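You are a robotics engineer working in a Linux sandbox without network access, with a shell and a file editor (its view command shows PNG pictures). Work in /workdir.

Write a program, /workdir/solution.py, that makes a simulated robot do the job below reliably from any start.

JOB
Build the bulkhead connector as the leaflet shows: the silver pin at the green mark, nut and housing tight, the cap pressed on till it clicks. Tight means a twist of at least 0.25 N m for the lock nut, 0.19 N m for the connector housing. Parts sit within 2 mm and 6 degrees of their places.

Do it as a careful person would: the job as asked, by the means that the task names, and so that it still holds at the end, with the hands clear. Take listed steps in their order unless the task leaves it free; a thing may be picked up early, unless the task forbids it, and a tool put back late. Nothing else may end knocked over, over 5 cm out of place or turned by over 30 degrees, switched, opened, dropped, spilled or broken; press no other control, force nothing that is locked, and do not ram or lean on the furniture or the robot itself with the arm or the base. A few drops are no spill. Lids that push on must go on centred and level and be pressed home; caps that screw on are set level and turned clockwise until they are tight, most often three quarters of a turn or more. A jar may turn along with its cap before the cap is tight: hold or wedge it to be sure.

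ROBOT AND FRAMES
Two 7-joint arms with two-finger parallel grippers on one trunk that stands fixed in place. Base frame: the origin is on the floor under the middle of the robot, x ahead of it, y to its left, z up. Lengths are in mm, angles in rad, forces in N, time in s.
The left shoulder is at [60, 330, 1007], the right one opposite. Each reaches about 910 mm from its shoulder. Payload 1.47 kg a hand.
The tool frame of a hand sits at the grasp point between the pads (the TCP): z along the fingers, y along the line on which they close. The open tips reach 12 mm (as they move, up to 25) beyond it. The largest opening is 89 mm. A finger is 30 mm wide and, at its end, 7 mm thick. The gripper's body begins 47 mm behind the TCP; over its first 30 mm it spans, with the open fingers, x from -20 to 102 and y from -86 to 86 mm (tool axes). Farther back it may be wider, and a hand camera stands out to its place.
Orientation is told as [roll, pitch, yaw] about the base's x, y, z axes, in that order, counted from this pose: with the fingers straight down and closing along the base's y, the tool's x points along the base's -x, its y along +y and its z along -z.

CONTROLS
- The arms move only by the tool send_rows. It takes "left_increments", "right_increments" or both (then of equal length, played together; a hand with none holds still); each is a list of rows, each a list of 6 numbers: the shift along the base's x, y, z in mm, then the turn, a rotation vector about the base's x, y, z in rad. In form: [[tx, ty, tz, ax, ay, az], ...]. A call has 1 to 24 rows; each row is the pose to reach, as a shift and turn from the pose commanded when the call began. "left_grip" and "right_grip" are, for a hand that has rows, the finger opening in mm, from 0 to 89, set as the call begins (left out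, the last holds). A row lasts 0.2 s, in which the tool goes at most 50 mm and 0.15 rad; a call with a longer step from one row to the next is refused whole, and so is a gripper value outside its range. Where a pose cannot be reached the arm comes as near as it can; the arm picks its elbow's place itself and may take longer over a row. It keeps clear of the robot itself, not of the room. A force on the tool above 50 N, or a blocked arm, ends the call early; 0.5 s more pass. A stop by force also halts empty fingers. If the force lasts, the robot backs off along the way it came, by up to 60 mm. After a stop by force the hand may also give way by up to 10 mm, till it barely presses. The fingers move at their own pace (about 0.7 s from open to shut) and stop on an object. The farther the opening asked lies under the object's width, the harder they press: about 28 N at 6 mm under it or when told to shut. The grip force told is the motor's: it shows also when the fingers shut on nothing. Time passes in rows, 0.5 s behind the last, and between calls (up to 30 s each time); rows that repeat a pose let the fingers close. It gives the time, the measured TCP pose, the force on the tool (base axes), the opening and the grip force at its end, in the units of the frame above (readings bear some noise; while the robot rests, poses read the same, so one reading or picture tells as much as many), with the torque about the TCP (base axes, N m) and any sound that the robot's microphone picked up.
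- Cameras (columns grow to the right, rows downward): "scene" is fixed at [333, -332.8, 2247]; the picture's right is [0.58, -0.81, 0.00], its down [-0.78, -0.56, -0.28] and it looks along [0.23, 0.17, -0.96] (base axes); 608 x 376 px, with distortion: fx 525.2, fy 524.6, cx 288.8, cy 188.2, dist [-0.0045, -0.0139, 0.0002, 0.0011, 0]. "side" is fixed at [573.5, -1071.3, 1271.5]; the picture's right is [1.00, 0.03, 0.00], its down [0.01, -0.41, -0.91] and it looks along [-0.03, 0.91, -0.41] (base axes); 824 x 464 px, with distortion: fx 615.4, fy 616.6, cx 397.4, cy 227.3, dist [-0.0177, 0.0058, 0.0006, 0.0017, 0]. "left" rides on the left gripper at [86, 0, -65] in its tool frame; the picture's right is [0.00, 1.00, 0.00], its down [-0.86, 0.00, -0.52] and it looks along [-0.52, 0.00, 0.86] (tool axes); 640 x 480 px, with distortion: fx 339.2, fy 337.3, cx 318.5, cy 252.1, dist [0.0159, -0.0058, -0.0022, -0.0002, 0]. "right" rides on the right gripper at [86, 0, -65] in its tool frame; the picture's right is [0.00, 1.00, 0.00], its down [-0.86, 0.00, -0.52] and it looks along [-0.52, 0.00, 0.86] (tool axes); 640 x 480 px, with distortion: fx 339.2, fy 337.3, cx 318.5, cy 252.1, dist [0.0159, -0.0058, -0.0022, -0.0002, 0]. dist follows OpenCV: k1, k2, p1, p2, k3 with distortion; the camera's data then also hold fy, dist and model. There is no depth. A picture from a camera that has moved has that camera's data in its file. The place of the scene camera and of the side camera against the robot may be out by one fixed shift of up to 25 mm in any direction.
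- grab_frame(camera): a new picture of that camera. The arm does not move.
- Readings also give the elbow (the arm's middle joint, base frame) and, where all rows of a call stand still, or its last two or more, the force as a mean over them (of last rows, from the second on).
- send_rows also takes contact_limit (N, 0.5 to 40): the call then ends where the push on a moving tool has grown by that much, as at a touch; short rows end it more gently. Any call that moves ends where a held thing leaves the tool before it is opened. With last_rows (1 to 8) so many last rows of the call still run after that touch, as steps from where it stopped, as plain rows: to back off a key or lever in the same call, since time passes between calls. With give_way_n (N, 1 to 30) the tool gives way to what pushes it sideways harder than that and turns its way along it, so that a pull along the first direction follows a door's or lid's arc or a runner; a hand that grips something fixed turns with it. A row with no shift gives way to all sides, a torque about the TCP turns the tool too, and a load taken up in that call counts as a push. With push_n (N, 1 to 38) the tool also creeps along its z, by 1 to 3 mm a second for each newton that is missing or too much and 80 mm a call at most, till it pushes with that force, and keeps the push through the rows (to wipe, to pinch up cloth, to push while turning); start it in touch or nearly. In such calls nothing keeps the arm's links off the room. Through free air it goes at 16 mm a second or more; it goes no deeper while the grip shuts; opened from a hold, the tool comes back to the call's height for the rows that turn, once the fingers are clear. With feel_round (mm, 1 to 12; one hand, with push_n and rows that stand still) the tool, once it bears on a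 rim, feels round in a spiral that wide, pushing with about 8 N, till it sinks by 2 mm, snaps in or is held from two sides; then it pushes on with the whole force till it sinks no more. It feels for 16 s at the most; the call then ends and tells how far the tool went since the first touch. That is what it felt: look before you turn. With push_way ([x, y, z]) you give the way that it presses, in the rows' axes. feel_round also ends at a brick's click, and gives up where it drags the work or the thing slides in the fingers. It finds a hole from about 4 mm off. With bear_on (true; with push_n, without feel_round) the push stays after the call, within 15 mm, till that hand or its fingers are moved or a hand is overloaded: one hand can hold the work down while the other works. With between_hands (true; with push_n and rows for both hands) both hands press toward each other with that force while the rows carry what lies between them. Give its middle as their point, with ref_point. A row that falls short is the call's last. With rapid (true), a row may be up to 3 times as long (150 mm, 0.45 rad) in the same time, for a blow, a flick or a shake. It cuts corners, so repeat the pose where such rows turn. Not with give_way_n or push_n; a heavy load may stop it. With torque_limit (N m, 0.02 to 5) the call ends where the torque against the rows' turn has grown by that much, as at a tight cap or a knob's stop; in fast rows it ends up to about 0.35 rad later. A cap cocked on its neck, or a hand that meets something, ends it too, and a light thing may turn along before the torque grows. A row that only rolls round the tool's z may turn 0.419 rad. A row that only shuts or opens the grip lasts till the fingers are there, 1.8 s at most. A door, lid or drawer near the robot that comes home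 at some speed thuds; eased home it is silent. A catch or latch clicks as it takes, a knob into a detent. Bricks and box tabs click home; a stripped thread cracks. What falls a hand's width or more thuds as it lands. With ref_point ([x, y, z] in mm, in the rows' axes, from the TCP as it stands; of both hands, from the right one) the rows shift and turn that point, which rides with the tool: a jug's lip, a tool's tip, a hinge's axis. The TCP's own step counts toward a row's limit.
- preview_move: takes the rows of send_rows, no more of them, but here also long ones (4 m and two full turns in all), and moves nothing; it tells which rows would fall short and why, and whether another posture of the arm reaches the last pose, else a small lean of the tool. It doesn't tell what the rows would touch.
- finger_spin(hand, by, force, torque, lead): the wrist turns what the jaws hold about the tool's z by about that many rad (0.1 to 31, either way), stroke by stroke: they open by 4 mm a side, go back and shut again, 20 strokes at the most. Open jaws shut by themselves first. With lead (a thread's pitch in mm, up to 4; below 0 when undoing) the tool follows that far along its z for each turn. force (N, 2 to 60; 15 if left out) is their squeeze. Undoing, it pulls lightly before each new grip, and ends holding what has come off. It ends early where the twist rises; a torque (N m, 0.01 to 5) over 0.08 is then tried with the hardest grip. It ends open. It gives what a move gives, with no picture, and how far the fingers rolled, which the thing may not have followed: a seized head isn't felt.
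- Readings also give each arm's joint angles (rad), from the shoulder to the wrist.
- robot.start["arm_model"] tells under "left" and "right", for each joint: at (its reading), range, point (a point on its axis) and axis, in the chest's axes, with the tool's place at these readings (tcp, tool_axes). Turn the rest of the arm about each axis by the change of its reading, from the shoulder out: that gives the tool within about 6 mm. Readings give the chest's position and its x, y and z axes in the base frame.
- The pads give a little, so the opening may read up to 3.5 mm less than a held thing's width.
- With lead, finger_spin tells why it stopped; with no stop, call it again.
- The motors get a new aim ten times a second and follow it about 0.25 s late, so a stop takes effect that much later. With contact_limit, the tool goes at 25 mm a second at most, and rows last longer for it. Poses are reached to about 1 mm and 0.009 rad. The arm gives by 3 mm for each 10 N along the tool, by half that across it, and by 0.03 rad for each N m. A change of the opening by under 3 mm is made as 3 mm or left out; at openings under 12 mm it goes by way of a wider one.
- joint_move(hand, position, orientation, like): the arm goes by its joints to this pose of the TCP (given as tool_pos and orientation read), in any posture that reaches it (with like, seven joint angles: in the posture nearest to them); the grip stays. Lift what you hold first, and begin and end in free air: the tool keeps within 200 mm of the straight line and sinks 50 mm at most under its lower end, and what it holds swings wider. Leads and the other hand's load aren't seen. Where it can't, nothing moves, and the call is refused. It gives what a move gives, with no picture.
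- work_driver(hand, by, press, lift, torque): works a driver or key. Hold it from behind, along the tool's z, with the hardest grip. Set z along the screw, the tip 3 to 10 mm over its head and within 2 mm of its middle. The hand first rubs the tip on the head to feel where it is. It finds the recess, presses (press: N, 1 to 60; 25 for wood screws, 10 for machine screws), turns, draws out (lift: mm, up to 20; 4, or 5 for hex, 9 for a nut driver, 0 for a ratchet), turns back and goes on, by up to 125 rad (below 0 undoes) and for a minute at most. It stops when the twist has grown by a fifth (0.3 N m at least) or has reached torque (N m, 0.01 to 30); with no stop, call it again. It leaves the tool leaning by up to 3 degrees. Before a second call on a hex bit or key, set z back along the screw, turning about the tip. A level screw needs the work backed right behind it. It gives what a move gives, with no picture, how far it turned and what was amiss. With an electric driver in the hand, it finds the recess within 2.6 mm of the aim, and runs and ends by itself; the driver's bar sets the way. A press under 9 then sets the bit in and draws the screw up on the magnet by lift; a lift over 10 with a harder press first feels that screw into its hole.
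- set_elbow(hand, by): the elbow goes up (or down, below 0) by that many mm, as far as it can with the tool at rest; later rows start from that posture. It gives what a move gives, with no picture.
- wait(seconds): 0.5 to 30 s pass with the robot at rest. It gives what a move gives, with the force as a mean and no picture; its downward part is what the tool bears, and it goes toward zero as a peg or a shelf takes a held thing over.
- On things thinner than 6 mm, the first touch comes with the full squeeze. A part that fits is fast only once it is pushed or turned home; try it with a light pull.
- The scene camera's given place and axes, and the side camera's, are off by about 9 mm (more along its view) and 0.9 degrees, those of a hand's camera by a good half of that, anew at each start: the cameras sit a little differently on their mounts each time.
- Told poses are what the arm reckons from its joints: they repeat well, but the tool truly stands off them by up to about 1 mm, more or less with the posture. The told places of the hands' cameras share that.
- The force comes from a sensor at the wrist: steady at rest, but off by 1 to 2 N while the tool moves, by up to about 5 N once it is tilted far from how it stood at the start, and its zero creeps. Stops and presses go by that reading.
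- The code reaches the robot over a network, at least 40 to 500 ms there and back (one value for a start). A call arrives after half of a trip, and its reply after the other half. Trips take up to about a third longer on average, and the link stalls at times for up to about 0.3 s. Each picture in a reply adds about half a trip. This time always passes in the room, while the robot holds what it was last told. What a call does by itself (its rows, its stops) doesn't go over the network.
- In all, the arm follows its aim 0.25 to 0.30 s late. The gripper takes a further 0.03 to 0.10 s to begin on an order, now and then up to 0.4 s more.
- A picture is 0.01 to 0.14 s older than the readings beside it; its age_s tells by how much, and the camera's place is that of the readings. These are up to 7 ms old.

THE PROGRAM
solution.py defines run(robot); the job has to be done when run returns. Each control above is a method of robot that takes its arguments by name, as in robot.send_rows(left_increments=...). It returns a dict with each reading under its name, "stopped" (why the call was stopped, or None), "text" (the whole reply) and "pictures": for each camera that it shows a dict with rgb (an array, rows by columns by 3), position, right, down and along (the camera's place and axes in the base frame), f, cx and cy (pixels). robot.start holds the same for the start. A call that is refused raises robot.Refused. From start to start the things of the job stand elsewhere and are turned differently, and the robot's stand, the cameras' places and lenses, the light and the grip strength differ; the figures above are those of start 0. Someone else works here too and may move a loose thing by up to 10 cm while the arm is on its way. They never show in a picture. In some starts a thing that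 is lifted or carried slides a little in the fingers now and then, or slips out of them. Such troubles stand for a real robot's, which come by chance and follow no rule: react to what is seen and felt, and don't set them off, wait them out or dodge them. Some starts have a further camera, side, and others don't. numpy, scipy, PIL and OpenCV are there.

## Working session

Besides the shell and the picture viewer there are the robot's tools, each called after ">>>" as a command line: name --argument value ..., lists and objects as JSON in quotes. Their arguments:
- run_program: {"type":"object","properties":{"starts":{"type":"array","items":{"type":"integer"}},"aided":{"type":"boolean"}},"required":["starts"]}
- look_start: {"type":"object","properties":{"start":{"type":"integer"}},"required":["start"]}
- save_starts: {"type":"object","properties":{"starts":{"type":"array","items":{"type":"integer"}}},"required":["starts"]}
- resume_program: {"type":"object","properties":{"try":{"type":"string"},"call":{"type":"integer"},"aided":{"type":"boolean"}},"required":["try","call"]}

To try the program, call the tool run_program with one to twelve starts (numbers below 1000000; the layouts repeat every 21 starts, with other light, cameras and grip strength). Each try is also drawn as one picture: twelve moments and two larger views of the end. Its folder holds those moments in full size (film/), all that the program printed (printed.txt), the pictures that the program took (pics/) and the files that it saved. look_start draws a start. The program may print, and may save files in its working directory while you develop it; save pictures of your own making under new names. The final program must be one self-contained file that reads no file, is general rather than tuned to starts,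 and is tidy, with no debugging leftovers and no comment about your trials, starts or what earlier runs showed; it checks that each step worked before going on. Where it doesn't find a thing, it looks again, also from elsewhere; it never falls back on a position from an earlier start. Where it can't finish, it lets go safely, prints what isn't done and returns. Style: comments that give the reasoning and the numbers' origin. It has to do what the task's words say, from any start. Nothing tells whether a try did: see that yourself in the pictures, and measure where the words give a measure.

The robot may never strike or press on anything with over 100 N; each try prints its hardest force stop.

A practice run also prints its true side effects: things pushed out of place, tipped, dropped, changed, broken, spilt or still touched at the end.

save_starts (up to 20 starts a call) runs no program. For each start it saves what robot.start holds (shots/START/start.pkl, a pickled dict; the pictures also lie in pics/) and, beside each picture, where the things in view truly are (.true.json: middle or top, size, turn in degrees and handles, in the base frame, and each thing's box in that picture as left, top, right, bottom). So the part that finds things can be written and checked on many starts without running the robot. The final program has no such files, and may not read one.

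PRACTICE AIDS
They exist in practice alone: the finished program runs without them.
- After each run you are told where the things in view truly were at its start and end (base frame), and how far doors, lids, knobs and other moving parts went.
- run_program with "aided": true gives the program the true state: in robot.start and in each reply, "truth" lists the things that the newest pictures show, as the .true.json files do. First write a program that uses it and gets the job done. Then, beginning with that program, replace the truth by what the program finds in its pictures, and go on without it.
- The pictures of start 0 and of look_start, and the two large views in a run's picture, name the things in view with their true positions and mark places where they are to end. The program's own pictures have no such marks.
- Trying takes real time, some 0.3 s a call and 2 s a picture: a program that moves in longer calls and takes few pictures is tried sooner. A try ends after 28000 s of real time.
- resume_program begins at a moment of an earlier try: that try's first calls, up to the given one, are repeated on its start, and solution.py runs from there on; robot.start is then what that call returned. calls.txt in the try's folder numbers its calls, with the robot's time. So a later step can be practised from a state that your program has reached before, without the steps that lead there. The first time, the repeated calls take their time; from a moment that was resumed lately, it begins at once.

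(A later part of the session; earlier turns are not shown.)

```bash
cd /workdir; cat src/a_base.py src/b_view.py src/c_fit.py src/d_things.py
```

```text
import contextlib
import copy
import functools
import itertools
from dataclasses import dataclass, field, replace

import cv2
import numpy as np
from scipy import ndimage
from scipy.optimize import least_squares
from scipy.spatial.transform import Rotation

# ---------------------------------------------------------------------------------------------
# Geometry helpers. Lengths are in mm; headings, leans and yaws are in degrees.
# ---------------------------------------------------------------------------------------------

UP = np.array([0.0, 0.0, 1.0])


def rot(vector):
    return Rotation.from_rotvec(vector).as_matrix()


def rotvec(matrix):
    return Rotation.from_matrix(matrix).as_rotvec()


def spin(angle):
    """The turn by so many degrees about the vertical."""
    cos, sin = np.cos(np.radians(angle)), np.sin(np.radians(angle))
    return np.array([[cos, -sin, 0], [sin, cos, 0], [0, 0, 1]])


def level(heading):
    """The horizontal unit vector that points to this heading."""
    return spin(heading)[:, 0]


def heading_of(vector):
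    return np.degrees(np.arctan2(vector[1], vector[0]))


def wrap(angle, period=360.0):
    return (angle + period / 2) % period - period / 2


def unit(vectors):
    return vectors / (np.linalg.norm(vectors, axis=-1, keepdims=True) + 1e-12)


def span(low, high, step):
    """Evenly spaced values from low to high, both included, at most a step apart."""
    return np.linspace(low, high, int(np.ceil((high - low) / step - 1e-9)) + 1)


def lattice(xs, ys, zs):
    return np.array(list(itertools.product(xs, ys, zs)), float)


@dataclass
class Pose:
    """A place and the axes (columns) of a thing; a @ b is b given in a's frame."""
    at: np.ndarray
    axes: np.ndarray = field(default_factory=lambda: np.eye(3))

    def __matmul__(self, other):
        return Pose(self.apply(other.at), self.axes @ other.axes)

    def apply(self, points):
        return np.asarray(points, float) @ self.axes.T + self.at

    def inverse(self):
        return Pose(-self.at @ self.axes, self.axes.T)

    def shifted(self, by):
        return Pose(self.at + by, self.axes)

    def swing_to(self, other):
        """The turn to another pose apart from the change of yaw, as a rotation vector."""
        return rotvec(spin(-other.yaw) @ other.axes @ self.axes.T @ spin(self.yaw))

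    def toward(self, other, share):
        """Part of the way to another pose; the yaw never passes 180, where the wrist has its stop."""
        axes = rot(share * self.swing_to(other)) @ spin(-self.yaw) @ self.axes
        return Pose(self.at + share * (other.at - self.at), spin(self.yaw + share * (other.yaw - self.yaw)) @ axes)

    def distance_to(self, other):
        return np.linalg.norm(other.at - self.at)

    def angle_to(self, other):
        return np.degrees(np.linalg.norm(rotvec(other.axes @ self.axes.T)))

    @property
    def yaw(self):
        return heading_of(self.axes[:, 0])

    @property
    def tilt(self):
        return np.degrees(np.arccos(np.clip(self.axes[2, 2], -1, 1)))


# ---------------------------------------------------------------------------------------------
# The hand
# ---------------------------------------------------------------------------------------------

WIDE_OPEN = 89.0
PAD = 15.0  # half the width of a finger
# The hand camera in the tool frame (right, down, along), as the robot's description gives it.
CAMERA = Pose(np.array([86.0, 0.0, -65.0]), rot([0, -0.543, 0]) @ spin(90))
# A finger's thickness and half width at some distances behind its tip, read off the hand
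# camera's pictures; the last row is the knuckle, which makes the stated 86 mm when wide open.
FINGER = np.array([[0, 7, 15], [14, 7, 15], [15, 13, 15], [36, 15, 16], [60, 41, 20]], float)


def hand_axes(heading, lean):
    """Tool axes with the camera toward the heading and the fingers leaning that way."""
    cos, sin = np.cos(np.radians(lean)), np.sin(np.radians(lean))
    return spin(heading) @ np.array([[cos, 0, sin], [0, -1, 0], [sin, 0, -cos]])


def tip_reach(opening):
    """How far the tips stand out beyond the TCP: they swing on 55 mm links from 12 to 25 mm."""
    return np.sqrt(55.0 ** 2 - (opening / 2 - 8.94) ** 2) - 30.04


def finger_points(opening, side, step=6.0):
    """Points on the edges and the outer face of one finger, in the tool frame."""
    points = []
    for back in span(0, FINGER[-1, 0], step):
        thick, half = (np.interp(back, FINGER[:, 0], FINGER[:, k]) for k in (1, 2))
        points.append(lattice(span(-half, half, step), side * (opening / 2 + span(0, thick, 8)),
                              [tip_reach(opening) - back]))
    return np.vstack(points)


@functools.lru_cache(maxsize=None)
def hand_points(opening):
    """Points on fingers, knuckles, camera and wrist, in the tool frame."""
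    knuckle = max(opening / 2 + 41, 60)
    wrist = [48 * level(a) - z * UP for a in range(0, 360, 15) for z in span(80, 260, 15)]
    return np.vstack([finger_points(opening, 1), finger_points(opening, -1),
                      lattice([-20, 0, 20], span(-knuckle, knuckle, 10), [-47, -62, -77]),
                      lattice(span(20, 102, 10), span(-30, 30, 10), [-47, -90]), wrist])


# ---------------------------------------------------------------------------------------------
# Pictures
# ---------------------------------------------------------------------------------------------

MAT = np.array([80.0, 115.0, 160.0])  # every picture is rescaled so that the mat has this colour


class View:
    """A hand camera's picture, with the pose of the tool that took it."""

    def __init__(self, picture, arm):
        self.arm, self.tool, self.opening = arm, arm.tool, arm.opening
        self.lens = np.array([[picture["f"], 0, picture["cx"]],
                              [0, picture.get("fy", picture["f"]), picture["cy"]], [0, 0, 1]])
        self.distortion = np.array(picture.get("dist", np.zeros(5)), float)
        rgb = np.asarray(picture["rgb"], np.float32)
        red, green, blue = np.moveaxis(cv2.blur(rgb, (5, 5))[::4, ::4], 2, 0)
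        bluish = (blue > 1.3 * red) & (blue > 1.1 * green) & (green > 1.1 * red) & (blue > 50)
        mat = np.median(rgb[::4, ::4][bluish], axis=0) if bluish.mean() > 0.03 else MAT
        self.rgb = rgb * (MAT / mat).astype(np.float32)
        self.size = np.array(rgb.shape[1::-1])
        self.free = self._not_fingers()

    @property
    def camera(self):
        return self.tool @ self.arm.mount

    def _not_fingers(self):
        free = np.ones(self.rgb.shape[:2], np.uint8)
        for side in (1, -1):
            points = finger_points(self.opening, side)
            backs = tip_reach(self.opening) - points[:, 2]
            for back in range(0, 60, 6):
                self._blank(free, self.tool.apply(points[np.abs(backs - back - 3) < 4]))
        return cv2.erode(free, np.ones((3, 3), np.uint8))

    def _blank(self, free, points):
        cv2.fillConvexPoly(free, cv2.convexHull(np.round(self.project(points)).astype(np.int32)), 0)

    def without(self, *clouds):
        """The same picture, leaving out what these clouds of points hide."""
        view = copy.copy(self)
        view.free = self.free.copy()
        for points in clouds:
            self._blank(view.free, points)
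        return view

    def project(self, points):
        camera = self.camera
        local = (points - camera.at) @ camera.axes
        depth = np.maximum(local[..., 2], 1.0)
        x, y = local[..., 0] / depth, local[..., 1] / depth
        k1, k2, p1, p2, k3 = self.distortion
        r2 = np.minimum(x * x + y * y, 2.5)  # the lens model only holds inside the picture
        bulge = 1 + r2 * (k1 + r2 * (k2 + r2 * k3))
        xd = x * bulge + 2 * p1 * x * y + p2 * (r2 + 2 * x * x)
        yd = y * bulge + p1 * (r2 + 2 * y * y) + 2 * p2 * x * y
        return np.stack([xd, yd], -1) * np.diag(self.lens)[:2] + self.lens[:2, 2]

    def inside(self, pixels, margin=3):
        return np.all((pixels > margin) & (pixels < self.size - 1 - margin), axis=-1)

    def sample(self, image, pixels):
        """The image's values at these pixels, interpolated."""
        count = pixels.size // 2
        rows = np.resize(np.clip(pixels, -9, 9999).astype(np.float32), (count // 256 + 1, 256, 2))
        values = cv2.remap(image, rows, None, cv2.INTER_LINEAR, borderMode=cv2.BORDER_REPLICATE)
        return values.reshape(-1, *image.shape[2:])[:count].reshape(pixels.shape[:-1] + image.shape[2:])

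    def shows(self, points):
        """Which points lie in the picture and clear of the fingers."""
        pixels = self.project(points)
        return self.inside(pixels) & (self.sample(self.free, pixels) > 0)

    def colours(self, points):
        return self.sample(self.rgb, self.project(points))

    def shade(self, weights, blur):
        """The picture as one weighted sum of red, green and blue."""
        return cv2.GaussianBlur(self.rgb @ np.array(weights, np.float32), (0, 0), blur)


# ---------------------------------------------------------------------------------------------
# Fitting known shapes to pictures
# ---------------------------------------------------------------------------------------------
# An edge is an array with one row per sample: its place, the direction across the edge (from
# the side where the shape's shade is high to the side where it is low) and the direction along it.

def circle(radius, height, inward=False, centre=(0, 0)):
    count = max(12, int(2.5 * radius))
    out = np.array([level(a) for a in np.arange(count) * 360 / count])
    return np.hstack([np.r_[centre, height] + radius * out, -out if inward else out, np.cross(UP, out)])


def line(start, end, across, step=2.5):
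    start, end = np.array(start, float), np.array(end, float)
    return np.array([np.r_[start + share * (end - start), across, unit(end - start)]
                     for share in span(0, 1, step / np.linalg.norm(end - start))])


def rectangle(half_x, half_y, height, inward=False, corner=6.0):
    """Four sides without their rounded corners."""
    sides = []
    for heading, out, half in zip((0, 90, 180, 270), [half_x, half_y] * 2, [half_y, half_x] * 2):
        middle, reach = out * level(heading) + height * UP, (half - corner) * level(heading + 90)
        sides.append(line(middle - reach, middle + reach, level(heading + 180 * inward)))
    return np.vstack(sides)


@dataclass
class Shape:
    """How a thing looks, in its own frame."""
    shade: tuple  # weights of red, green and blue that make it stand out
    contrast: float  # the usual fall of that shade across its edges
    marks: list = ()  # edges on its upper faces
    tubes: list = ()  # (inner radius, outer radius, low, high): these give its silhouette
    flat: float = np.inf  # a key flat cuts it off this far toward -y

    def edges(self, eye):
        """The edges that can be seen from this place."""
        found = [edge[~self._hidden(edge, eye, False)] for edge in self.marks]
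        for inner, outer, low, high in self.tubes:
            rims = [circle(outer, z) for z in (low, high)]
            rims += [circle(inner, z, inward=True) for z in (low, high) if inner]
            if np.hypot(*eye[:2]) > outer:
                turn = np.degrees(np.arccos(outer / np.hypot(*eye[:2])))
                rims += [line(outer * out + low * UP, outer * out + high * UP, out)
                         for out in (level(heading_of(eye) + turn), level(heading_of(eye) - turn))]
            found += [edge[~self._hidden(edge, eye, True)] for edge in rims]
        found = np.vstack(found)
        return found[found[:, 1] > -self.flat]

    def _hidden(self, edge, eye, backed):
        """Where the thing itself lies in front of the edge's outer side or, if backed, behind it."""
        points = edge[:, :3] + 0.2 * edge[:, 3:6] + (0 if backed else 1.1) * UP  # marks may be sunk
        hidden = np.zeros(len(points), bool)
        for inner, outer, low, high in self.tubes:
            share = (span(low, high, 0.5)[:, None] - points[:, 2]) / (eye[2] - points[:, 2] + 1e-9)
            radii = np.linalg.norm(points[:, :2] + share[..., None] * (eye - points)[:, :2], axis=-1)
            hidden |= np.any((radii > inner) & (radii < outer) & (backed | (share > 0)), axis=0)
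        return hidden


def seen_edges(view, shape, pose):
    edges = shape.edges(pose.inverse().apply(view.camera.at))
    return edges[view.shows(pose.apply(edges[:, :3]))] if len(edges) else edges


def best_pose(view, shape, poses, width=1.2):
    """Of poses near the first, the one at which the shade falls across most of the edges."""
    edges = seen_edges(view, shape, poses[0])
    if len(edges) < 10:
        return poses[0]
    image = view.shade(shape.shade, 1.0)
    ats, axes = np.array([p.at for p in poses]), np.array([p.axes for p in poses])
    high, low = (view.sample(image, view.project(
        ats[:, None] + (edges[:, :3] + side * width * edges[:, 3:6]) @ axes.transpose(0, 2, 1)))
        for side in (-1, 1))
    return poses[np.argmax(np.tanh((high - low) / shape.contrast).mean(axis=1))]


class Trace:
    """Where a shape's edges really run in one picture, sought within reach pixels of a pose."""

    def __init__(self, view, shape, pose, reach):
        edges = seen_edges(view, shape, pose)
        self.view, self.expected = view, len(edges)
        if not len(edges):
            self.points, self.pixels, self.normals = np.zeros((0, 3)), np.zeros((0, 2)), np.zeros((0, 2))
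            return
        pixels, across, along = (view.project(pose.apply(edges[:, :3] + nudge))
                                 for nudge in (0, 0.1 * edges[:, 3:6], 0.1 * edges[:, 6:]))
        normals = unit(along - pixels)[:, ::-1] * [1, -1]
        normals *= np.sign(np.sum(normals * (across - pixels), axis=1, keepdims=True))
        steps = span(-reach - 2, reach + 2, 0.25)
        profile = view.sample(view.shade(shape.shade, 0.7), pixels[:, None] + steps[:, None] * normals[:, None])
        fall, steps = profile[:, :-8] - profile[:, 8:], steps[4:-4]
        peak = np.argmax(fall, axis=1)
        height = fall.max(axis=1)
        weight = np.maximum(fall - 0.6 * height[:, None], 0) * (np.abs(steps - steps[peak, None]) < 1.6)
        offset = weight @ steps / (weight.sum(axis=1) + 1e-9)
        good = (height > 0.25 * shape.contrast) & (np.abs(steps[peak]) <= reach)
        self.points, self.normals = edges[good, :3], normals[good]
        self.pixels = (pixels + offset[:, None] * normals)[good]

    def misses(self, pose):
        """How many pixels each traced point lies off the shape's edge at this pose."""
        return np.sum((self.view.project(pose.apply(self.points)) - self.pixels) * self.normals, axis=1)

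    def support(self, pose):
        """The share of the expected edge points that the picture bears out."""
        return np.sum(np.abs(self.misses(pose)) < 1.0) / max(self.expected, 20)


def adjust(misses, slack, start):
    """The values, each held near zero by its slack, that make the misses (pixels) least."""
    slack = np.array(slack, float)

    def residuals(scaled):
        # Stray edges must not pull: a miss counts less and less beyond half a pixel.
        off = misses(scaled * slack) / 0.5
        return np.r_[np.sign(off) * np.sqrt(np.log1p(off ** 2)), scaled]

    return least_squares(residuals, start / slack, x_scale="jac", max_nfev=25).x * slack


def nudged(pose, change, frame=np.eye(3), pivot=np.zeros(3)):
    """The pose shifted (mm) and turned (degrees) about a point of its own, along a frame's axes."""
    axes = rot(frame @ np.radians(change[3:])) @ pose.axes
    return Pose(pose.apply(pivot) + frame @ change[:3] - axes @ pivot, axes)


def fit(views, shape, pose, slack, frame=np.eye(3), pivot=np.zeros(3), reaches=(4, 2, 1.5)):
    """The pose refined on the pictures' edges, and its support."""
    start, change = pose, np.zeros(6)
    for reach in reaches:
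        traces = [Trace(view, shape, pose, reach) for view in views]
        change = adjust(lambda values: np.concatenate(
            [trace.misses(nudged(start, values, frame, pivot)) for trace in traces]), slack, change)
        pose = nudged(start, change, frame, pivot)
    return pose, np.mean([trace.support(pose) for trace in traces])


# ---------------------------------------------------------------------------------------------
# The things of the job. Sizes and colours were measured in close pictures, heights by touch.
# A thing's frame has its origin in the middle of its underside.
# ---------------------------------------------------------------------------------------------

BENCH = 740.0
BENCH_X, BENCH_Y = (480, 1020), (-660, 620)  # the part of the bench that is searched
PITCH_CIRCLE = 12.4  # radius on which the six pins stand
KEY = -90.0  # heading of the green mark in the fixture's frame when the two key flats meet
THREAD = 2.0  # pitch of the barrel's thread

# The fixture's frame has x pointing away from the barrel's key flat, which faces the robot.
PLATE = Shape((0, 0, 1), 80, [rectangle(44, 44, 23.6), rectangle(32.35, 32.35, 23.6, inward=True)])
FLANGE = Shape((0, 1, 0), 50, [circle(2.0, 24, True, corner[:2])
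                               for corner in lattice([-25.8, 25.8], [-25.8, 25.8], [0])])
SLOTS = lattice([-20, 20], [-36, 0, 36], [4])  # where the pins' feet stand in the rack
RACK_TOP = 29.0
RACK = Shape((1, 0, -0.3), 50,
             [rectangle(38, 54, RACK_TOP)] + [circle(3.7, RACK_TOP, True, slot[:2]) for slot in SLOTS])


def six_holes(radius, height):
    return [circle(radius, height, True, PITCH_CIRCLE * level(a)[:2]) for a in range(0, 360, 60)]


@dataclass(eq=False)
class Part:
    """A loose part. Heights are those of its underside above the bench."""
    name: str
    shape: Shape
    paint: tuple  # colour of its top face
    face: float  # a radius at which the top face shows that colour all round
    bite: float  # how far above its underside the fingers' lowest corner grips it
    mouth: float  # height at which it meets what it goes onto or into
    rest: float  # height at which it then comes to rest
    start: float = 0.0  # height at which it lies ready
    period: float = 0.0  # it fits again when turned by this much; 0 if the turn does not matter
    floor: float = 0.0  # the fingers must stay above this height while they set it in
    pinch: float = 0.0  # thickness of its wall or shaft, if it is held by that
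    squeeze: float = 7.0  # how far under its width the fingers are told to shut; 6 gives full force

    @property
    def radius(self):
        return max(tube[1] for tube in self.shape.tubes)

    @property
    def height(self):
        return max(tube[3] for tube in self.shape.tubes)

    @property
    def width(self):
        return self.pinch or 2 * self.radius

    def cloud(self):
        """Points all over its outside."""
        return np.vstack([circle(outer, z)[::3, :3] for _, outer, low, high in self.shape.tubes
                          for z in span(low, high, 15)])

    def skin(self):
        """Points close together on its outer wall."""
        return np.vstack([circle(outer, z)[:, :3] for _, outer, low, high in self.shape.tubes
                          for z in span(low + 0.5, high - 0.5, 2.5)])

    def middle(self, pose):
        return pose.apply(self.height / 2 * UP)

    def bottom(self, pose):
        return pose.apply(self.cloud)[:, 2].min()

    def top(self, pose):
        return pose.apply(self.cloud)[:, 2].max()

    def resting(self, spot, axes):
        """The pose with these axes in which it just touches the mat, its middle over a spot."""
        pose = Pose(spot - self.height / 2 * axes[:, 2], axes)
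        return pose.shifted((BENCH - self.bottom(pose)) * UP)

    def upended(self, pose):
        return pose @ Pose(self.height * UP, np.diag([1.0, -1.0, -1.0]))


def pin_shape(length):
    """The flat end of a pin and the cone on its collar mirror the ceiling light."""
    return Shape((0.5, 0.5, 0), 90, [circle(1.7, length)],
                 [(0, 2.75, 0, 47), (0, 4.3, 47, 49), (0, 2.75, 49, length - 1)])


GASKET = Part("gasket", Shape((-0.5, -0.5, 0), 60, [], [(25, 29.1, 0, 4)]),
              (29, 34, 40), 27, bite=0.3, mouth=45, rest=24, start=14, floor=45.5, pinch=4)
NUT = Part("lock nut", Shape((1, 0, -0.3), 35, [circle(25.3, 9, True)], [(0, 28.6, 0, 9)]),
           (108, 121, 138), 27, bite=1.5, mouth=45, rest=36)
LOWER = Part("lower insert", Shape((0, 1, 0), 80, six_holes(3.0, 30), [(0, 21.1, 0, 31)], flat=18.5),
             (218, 233, 236), 4, bite=18, mouth=45, rest=24, period=360, floor=46)
EARTH = Part("silver pin", pin_shape(86), (150, 160, 180), 0, bite=55, mouth=55, rest=7, floor=95, pinch=5.5)
GOLD = [replace(EARTH, name="gold pin", shape=pin_shape(83), paint=(115, 92, 38)) for _ in range(5)]
SEAL = Part("seal disc", Shape((1, 0, -0.6), 100, six_holes(4.5, 9), [(0, 20.75, 0, 9)]),
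            (205, 112, 45), 4, bite=1.5, mouth=93, rest=55, period=60, squeeze=4)
UPPER = Part("upper insert", Shape((-0.5, -0.5, 1), 60, six_holes(3.25, 14),
                                   [(0, 20.8, 0, 10), (0, 17.3, 10, 14)]),
             (47, 93, 212), 4, bite=1.5, mouth=93, rest=64, period=60)
HOUSING = Part("housing", Shape((0.5, 0.5, -0.7), 40, [circle(23.85, 60), circle(21.7, 60, True)],
                                [(0, 27.9, 0, 36), (0, 23.7, 36, 60)]),
               (92, 105, 76), 22.7, bite=15, mouth=93, rest=44)
RING = Part("coding ring", Shape((1, -1, 0), 90, [circle(24.15, 10, True)], [(0, 27.6, 0, 10)]),
            (150, 49, 55), 25.8, bite=1.5, mouth=98, rest=74)
CAP = Part("cap", Shape((0.5, 0.5, -1), 120, [], [(0, 27.55, 0, 15)]),
           (210, 210, 62), 15, bite=2.5, mouth=98, rest=89)
PINS = (EARTH, *GOLD)
LOOSE = (GASKET, NUT, LOWER, SEAL, UPPER, HOUSING, RING, CAP)
WHITE_PLATE = (195, 203, 215)
GREY_RACK = (165, 175, 182)
GREENNESS = (-0.5, 1, -0.5)
```

```bash
cd /workdir; cat src/e_find.py src/e_gone.py src/f_arm.py
```

```text
# ---------------------------------------------------------------------------------------------
# Finding things in a picture
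# ---------------------------------------------------------------------------------------------

def likeness(colours, paint):
    """From 0 to 1: how near colours come to a paint, in hue strictly and in brightness loosely."""
    paint, total = np.array(paint, float), colours.sum(axis=-1, keepdims=True) + 1.0
    hue = paint / paint.sum()
    allowed = 0.045 + 0.3 * np.linalg.norm(hue - 1 / 3)  # strong colours vary more
    off_hue = np.linalg.norm(colours / total - hue, axis=-1) / allowed
    off_light = np.log(total[..., 0] / paint.sum()) / (11 * allowed)
    return np.exp(-off_hue ** 2 - off_light ** 4)


def painted(view, points, paint):
    """The mean likeness to a paint of those points that the picture shows."""
    shown = points[view.shows(points)]
    return likeness(view.colours(shown), paint).mean() if len(shown) else 0.0


def likely_places(view, height, paint, on, off, count=4, cell=2.0):
    """Places where the picture, laid onto a level plane, has the paint at the points on and not at off."""
    xs, ys = span(*BENCH_X, cell), span(*BENCH_Y, cell)
    grid = np.stack(np.meshgrid(xs, ys, [height], indexing="ij"), -1)[:, :, 0]
    shown, colours = view.shows(grid), view.colours(grid)
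    reach = int(np.abs(off[:, :2]).max() / cell) + 2
    kernel = np.zeros((2 * reach + 1,) * 2, np.float32)
    for points, weight in ((on, 1.0), (off, -1.0)):
        np.add.at(kernel, tuple(np.round(points[:, :2] / cell).astype(int).T + reach), weight / len(points))
    score = cv2.filter2D((likeness(colours, paint) * shown).astype(np.float32), -1, kernel)
    # Things lie on the mat, unlike their pictures on the leaflet.
    mat = (likeness(colours, MAT) * shown).astype(np.float32)
    window = (2 * reach + 25,) * 2
    score *= cv2.blur(mat, window) > 0.2 * cv2.blur(shown.astype(np.float32), window)
    peaks = (score == ndimage.maximum_filter(score, 25)) & (score > 0.08)
    return grid[peaks][np.argsort(-score[peaks])[:count]]


def around(pose, reach, step, turns=(0,)):
    """The pose itself first, then level shifts and turns of it."""
    shifts = lattice(span(-reach, reach, step), span(-reach, reach, step), [0])
    return [pose] + [Pose(pose.at + shift, axes) for axes in [spin(turn) @ pose.axes for turn in turns]
                     for shift in shifts]


def find_block(view, shape, paint, on, off):
    """The fixture's plate or the rack: both are bolted down roughly square to the bench."""
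    found = []
    for place in likely_places(view, BENCH + on[0, 2], paint, on, off):
        pose = Pose(np.r_[place[:2], BENCH])
        pose = best_pose(view, shape, around(pose, 9, 3, range(-24, 25, 4)), width=3)
        pose, support = fit([view], shape, pose, (3, 3, 8, 0.5, 0.5, 3))
        if support > 0.6 and view.shows(pose.apply(on)).all():
            found.append((support, pose))
    return max(found, key=lambda item: item[0], default=(0, None))


def find_plate(view):
    return find_block(view, PLATE, WHITE_PLATE, rectangle(38, 38, 23.6)[:, :3],
                      np.vstack([rectangle(50, 50, 23.6), rectangle(27, 27, 23.6)])[:, :3])


def find_rack(view):
    return find_block(view, RACK, GREY_RACK, rectangle(33, 49, RACK_TOP)[:, :3], rectangle(46, 74, RACK_TOP)[:, :3])


def with_mark(view, pose):
    """The lower insert's pose turned by whole holes so that x points to its green mark, or None."""
    poses = [Pose(pose.at, pose.axes @ spin(turn)) for turn in range(0, 360, 60)]
    mark = lattice([16.5, 18], span(-5, 5, 1), [LOWER.height])
    green = np.array([view.colours(p.apply(mark)).mean(axis=0) @ GREENNESS for p in poses])
    second, most = np.sort(green - np.median(green))[-2:]
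    return poses[np.argmax(green)] if most > max(15, 2 * second) else None


def face_points(part, beyond=0.0):
    return circle(part.face + beyond, part.height)[:, :3]


def check_part(view, part, pose, reach):
    """The part's true pose if it lies within reach of this one, and how well it shows there."""
    turns = range(-30, 30, 6) if part.period else (0,)
    for step in (max(reach / 8, 1.5), 1.5):
        pose = best_pose(view, part.shape, around(pose, reach, step, turns), width=0.8 * step)
        reach = step
    if part is LOWER:
        pose = with_mark(view, pose)
        if pose is None:
            return 0.0, None
    pose, support = fit([view], part.shape, pose, (3, 3, 0.01, 0.01, 0.01, 5 if part.period else 0.01))
    face = pose.apply(face_points(part))
    if support < 0.4 or view.shows(face).mean() < 0.7 or painted(view, face, part.paint) < 0.25:
        return 0.0, None
    return support * view.shows(face).mean(), pose


def find_part(view, part, height, allowed=lambda place: True):
    """The best sighting of a part that lies at this height, anywhere in the picture."""
    beyond = part.radius + 6 - part.face
    on = face_points(part) if part.face > 10 else np.vstack([face_points(part), face_points(part, 14)])
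    found = [check_part(view, part, Pose(np.r_[place[:2], height]), 8 + 0.3 * part.height)
             for place in likely_places(view, height + part.height, part.paint, on, face_points(part, beyond))
             if allowed(place)]
    return max(found, key=lambda item: item[0], default=(0, None))


def pin_in(view, mouth):
    """The name of the pin that stands in the hole at this place, or None: an empty hole is black."""
    disc = mouth + circle(1.5, 0)[:, :3]
    if painted(view, disc, GOLD[0].paint) > 0.35:
        return GOLD[0].name
    return EARTH.name if np.median(view.colours(disc)) > 65 else None


# ---------------------------------------------------------------------------------------------
# Finding a part that has fallen, however it has come to lie
# ---------------------------------------------------------------------------------------------

def hue_of(colours):
    return colours / (np.sum(colours, axis=-1, keepdims=True) + 1.0)


class Evidence:
    """What a view tells about a part: for each pixel 1 if it seems to show there, -1 if not, else 0.

    It shows where the colour suits it and, given an earlier view from the same place, has changed.
    Around the doubtful points other things may have that colour or explain the change."""

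    def __init__(self, view, part, doubtful, before=None):
        rgb = cv2.GaussianBlur(view.rgb, (0, 0), 0.6)
        off_part, off_mat = (np.linalg.norm(hue_of(rgb) - hue_of(np.array(paint)), axis=-1)
                             for paint in (part.paint, MAT))
        suits = np.clip((np.minimum(2 * off_mat, 0.16) - off_part) / 0.04, -1, 1)
        if part is GASKET:  # black has no hue to speak of
            suits = np.clip((70 - rgb.max(axis=-1)) / 12, -1, 1)
        shows = suits if before is None else np.minimum(suits, self._changed(view, rgb, before))
        doubt = np.zeros(rgb.shape[:2], np.uint8)
        doubtful = doubtful[view.inside(view.project(doubtful))]
        for pixel, depth in zip(view.project(doubtful), view.camera.inverse().apply(doubtful)[:, 2]):
            cv2.circle(doubt, tuple(pixel.astype(int)), int(5 * view.lens[0, 0] / max(depth, 50)), 1, -1)
        self.view = view
        self.inside = (np.where(doubt, np.minimum(suits, 0), shows) * view.free).astype(np.float32)
        self.inside[[0, -1]] = self.inside[:, [0, -1]] = 0
        steep = np.linalg.norm(np.dstack(np.gradient(np.log(rgb + 30), axis=(0, 1))), axis=-1)
        self.edges = np.tanh(steep / 0.2) * np.maximum(cv2.dilate(self.inside, np.ones((5, 5))), 0)

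    @staticmethod
    def _changed(view, rgb, before):
        corners = view.camera.at * [1, 1, 0] + lattice([-150, 150], [-150, 150], [BENCH + 10])
        warp = cv2.getPerspectiveTransform(*(v.project(corners).astype(np.float32) for v in (before, view)))
        old = cv2.warpPerspective(cv2.GaussianBlur(before.rgb, (0, 0), 0.6), warp, tuple(view.size))
        near = np.ones((3, 3))  # the two pictures agree to a pixel
        ratio = np.maximum((rgb + 20) / (cv2.dilate(old, near) + 20), (cv2.erode(old, near) + 20) / (rgb + 20))
        return np.clip((ratio.max(axis=-1) - 1.15) / 0.07, -1, 1)

    def read(self, image, points, blur=0.5):
        return self.view.sample(cv2.GaussianBlur(image, (0, 0), blur), self.view.project(points))


def find_fallen(evidence, part, near=None):
    """In how many views a part shows at its likeliest pose, and that pose; anywhere, or near a place.

    A crowd of chance poses is improved by chance steps of shrinking size, keeping the best."""
    chance = np.random.default_rng(0)
    rims = np.vstack([circle(outer, z)[:, :3] for _, outer, *ends in part.shape.tubes for z in ends])
    skin, rims = (chance.permutation(points)[:120] - part.height / 2 * UP for points in (part.skin, rims))
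    places = (lattice(span(*BENCH_X, 5), span(*BENCH_Y, 5), BENCH + span(3, 63, 10)) if near is None
              else near + lattice(*[span(-45, 45, 3)] * 3))
    places = places[np.argsort(-sum(each.read(np.maximum(each.inside, 0), places) for each in evidence))[:300]]
    turns = Rotation.from_quat(chance.normal(size=(4000, 4)))
    middles = chance.choice(places, 4000) - turns.apply(chance.choice(skin, 4000))
    for spread in np.geomspace(10, 0.4, 30):
        walls, edges = (middles[:, None] + points @ turns.as_matrix().transpose(0, 2, 1) for points in (skin, rims))
        scores = -0.05 * np.maximum(BENCH - walls[..., 2].min(axis=1), 0)
        for each in evidence:
            # While the steps are large, a miss must cost little, or thin parts would never be met.
            score = each.read(np.maximum(each.inside, -0.4 / spread), walls, 0.5 + spread / 4).mean(axis=1)
            if part in PINS:  # seen end on, it would fit into any speck
                score *= np.linalg.norm(np.cross(turns.apply(UP), unit(middles - each.view.camera.at)), axis=1)
            else:
                score += each.read(each.edges, edges, 0.5 + spread / 2).mean(axis=1)
            scores += score
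        parents = np.tile(np.argsort(-scores)[:40], 12)
        steps = spread * chance.normal(size=(len(parents), 6)) * chance.uniform(size=(len(parents), 1))
        steps[:40] = 0
        middles = middles[parents] + steps[:, :3]
        turns = Rotation.from_rotvec(steps[:, 3:] / np.hypot(part.radius, part.height / 2)) * turns[parents]
    pose = Pose(middles[0] - turns[0].apply(part.height / 2 * UP), turns[0].as_matrix())
    return sum(each.read(each.inside, pose.apply(part.skin)).mean() for each in evidence), pose


def right_way_up(evidence, part, pose):
    """Of a pose and its reverse, the one that has the green mark, the collar or the wide end in place."""
    def cue(pose):
        if part is LOWER:
            face = pose.apply(circle(17, part.height)[:, :3])
            return max(np.sort(each.view.colours(face) @ GREENNESS)[-3] for each in evidence)
        _, radius, low, _ = max(part.shape.tubes, key=lambda tube: tube[1])
        rings = pose.apply([circle(radius, low + z)[:, :3] for z in span(-3, 5, 1)])
        return sum(each.read(each.inside, rings) for each in evidence).mean(axis=1).max() + 2 * pose.axes[2, 2]

    return max(pose, part.upended(pose), key=cue)


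# ---------------------------------------------------------------------------------------------
# One arm
# ---------------------------------------------------------------------------------------------

class Stuck(Exception):
    """The job cannot go on."""


class Missed(Exception):
    """This attempt at a part has failed and the hand is empty: look again and start over."""


# Lengths taken from the robot's arm model: shoulder to elbow, elbow to wrist, the wrist's
# sideways offset and from there to the TCP; the forearm's own axis is 12.75 degrees steeper.
UPPER_ARM, FOREARM, WRIST_OFFSET, HAND_LENGTH, FOREARM_BEND = 297.7, 351.2, 76.0, 246.0, 12.75
ROLL = 120.0  # the wrist rolls 150 degrees either way from pointing the camera outward
EASY_POSTURE = [0, 0.35, 0, 1.6, 0, 1.0, 0]  # elbow up, wrist in the middle of its ranges
READ_AXES = np.diag([-1.0, 1.0, -1.0])  # the tool's axes at the orientation reading 0, 0, 0


class Arm:
    def __init__(self, robot, side):
        self.robot, self.side = robot, side
        self.sign = 1 if side == "left" else -1
        self.shoulder = np.array([60.0, 330.0 * self.sign, 1007.0])
        # So far out that the upper arm leans forward as it does at work; through the upright it may flip.
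        self.parking = Pose(np.array([650.0, 470.0 * self.sign, 980.0]), hand_axes(0, 10))
        self.mount = CAMERA
        self.held = None  # (part, its pose in the tool frame)
        self.heard = set()
        self._note(robot.start)

    def _note(self, reply):
        self.reply = reply
        axes = Rotation.from_euler("xyz", reply[self.side + "_orientation"]).as_matrix() @ READ_AXES
        self.tool = Pose(np.array(reply[self.side + "_tool_pos"], float), axes)
        self.opening = reply[self.side + "_grip_width"]
        self.grip_force = reply[self.side + "_grip_force"]
        self.force = np.array(reply[self.side + "_ft_force"])
        self.twist = reply[self.side + "_moment"][2]  # positive while it resists a clockwise turn
        self.joints = reply[self.side + "_joint angles"]
        self.heard |= {sound for sound in ("snap", "crack") if sound in reply["text"]}

    @property
    def flipped(self):
        """Shoulder or wrist have gone over into their mirror posture, in which they soon meet a stop."""
        return abs(self.joints[2]) > 1.5 or self.joints[5] < 0.05

    def outward(self, place):
        return heading_of(place - self.shoulder)

    def spare(self, tool):
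        """The reach that is left at a pose in mm, or less than 0 if the pose is not to be used."""
        along = tool.axes[:, 2]
        offset = tool.at - HAND_LENGTH * along - self.shoulder
        wrist = offset - WRIST_OFFSET * unit(offset - (offset @ along) * along)
        reach = np.linalg.norm(wrist)
        if not 250 < reach < UPPER_ARM + FOREARM or tool.at[1] * self.sign < -200:
            return -1.0
        # If the upper arm passes the upright, at 80 degrees in this triangle, the shoulder drifts round.
        rise = np.arcsin(wrist[2] / reach)
        if rise + np.arccos((UPPER_ARM ** 2 + reach ** 2 - FOREARM ** 2) / (2 * UPPER_ARM * reach)) > np.radians(80):
            return -1.0
        # If the hand comes in line with the forearm, the wrist flips over and loses its reach.
        bend = np.arccos((FOREARM ** 2 + reach ** 2 - UPPER_ARM ** 2) / (2 * FOREARM * reach))
        slope = rise - bend - np.radians(FOREARM_BEND)
        forearm = np.cos(slope) * level(heading_of(wrist)) + np.sin(slope) * UP
        if forearm @ along > np.cos(np.radians(20)) or along[2] > forearm[2] and tool.axes[2, 0] > 0:
            return -1.0
        if abs(wrap(tool.yaw - self.outward(tool.at))) > ROLL + 1 or abs(tool.yaw) > 165:
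            return -1.0
        return UPPER_ARM + FOREARM - reach

    def outlook(self, place, distance, turn=0.0, lean=31.0):
        """A pose in reach from which the camera aims at a place, as near the turn and lean as may be."""
        for share, change in itertools.product((1, 0.75, 0.5), sorted(range(-24, 25, 3), key=abs)):
            axes = hand_axes(self.outward(place) + share * turn, lean + change)
            tool = Pose(place - axes @ self.mount.apply(distance * UP), axes)
            if self.spare(tool) > 20:
                return tool
        return None

    def look(self):
        picture = self.robot.grab_frame(camera=self.side)["pictures"][self.side]
        return View(picture, self)

    def follow(self, poses, opening=None, **options):
        """Go through these poses, one a row. True unless a limit stopped the arm."""
        if opening is not None:
            options[self.side + "_grip"] = float(np.clip(opening, 0, WIDE_OPEN))
        start = self.tool
        for first in range(0, len(poses), 22):
            batch = poses[first:first + 22]
            options[self.side + "_increments"] = [
                np.r_[pose.at - start.at, rotvec(pose.axes @ start.axes.T)].tolist() for pose in batch]
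            self._note(self.robot.send_rows(**options))
            if self.reply["stopped"]:
                return False
            start = batch[-1]
        return True

    def glide(self, *goals, opening=None):
        """Straight moves through free air that ease in and out, so that no corner is cut."""
        poses, start = [], self.tool
        for goal in goals:
            turn = abs(goal.yaw - start.yaw) + np.degrees(np.linalg.norm(start.swing_to(goal)))
            # The middle row is 1.6 times the mean, and must stay under 50 mm and 0.15 rad.
            rows = int(max(start.distance_to(goal) / 28, turn / 4.8, 1.5 * np.cbrt(start.distance_to(goal)))) + 1
            poses += [start.toward(goal, (1 - np.cos(np.pi * row / rows)) / 2) for row in range(1, rows + 1)]
            start = goal
        return self.follow(poses + [start], opening) and self.tool.distance_to(start) < 6

    def lower(self, goal, limit, step=1.5):
        """Creep straight down onto a pose. True if it got there, False if it touched something."""
        heights = span(0, max(self.tool.at[2] - goal.at[2], 0.1), step)[-2::-1]
        return self.follow([goal.shifted(height * UP) for height in heights], contact_limit=limit)

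    def rise(self, height):
        return self.glide(self.tool.shifted(height * UP))

    def grip(self, opening):
        self.follow([self.tool], opening)

    def unwind(self):
        """From high up, go to the parking place by the joints, which takes them away from their stops."""
        orientation = Rotation.from_matrix(self.parking.axes @ READ_AXES).as_euler("xyz")
        for _ in range(2):
            try:
                return self._note(self.robot.joint_move(hand=self.side, position=self.parking.at.tolist(),
                                                        orientation=orientation.tolist(), like=EASY_POSTURE))
            except self.robot.Refused:  # folded up, the arm has more ways to choose from
                self.glide(self.parking.shifted(-210 * level(self.outward(self.parking.at))))
        self.glide(self.parking)
```

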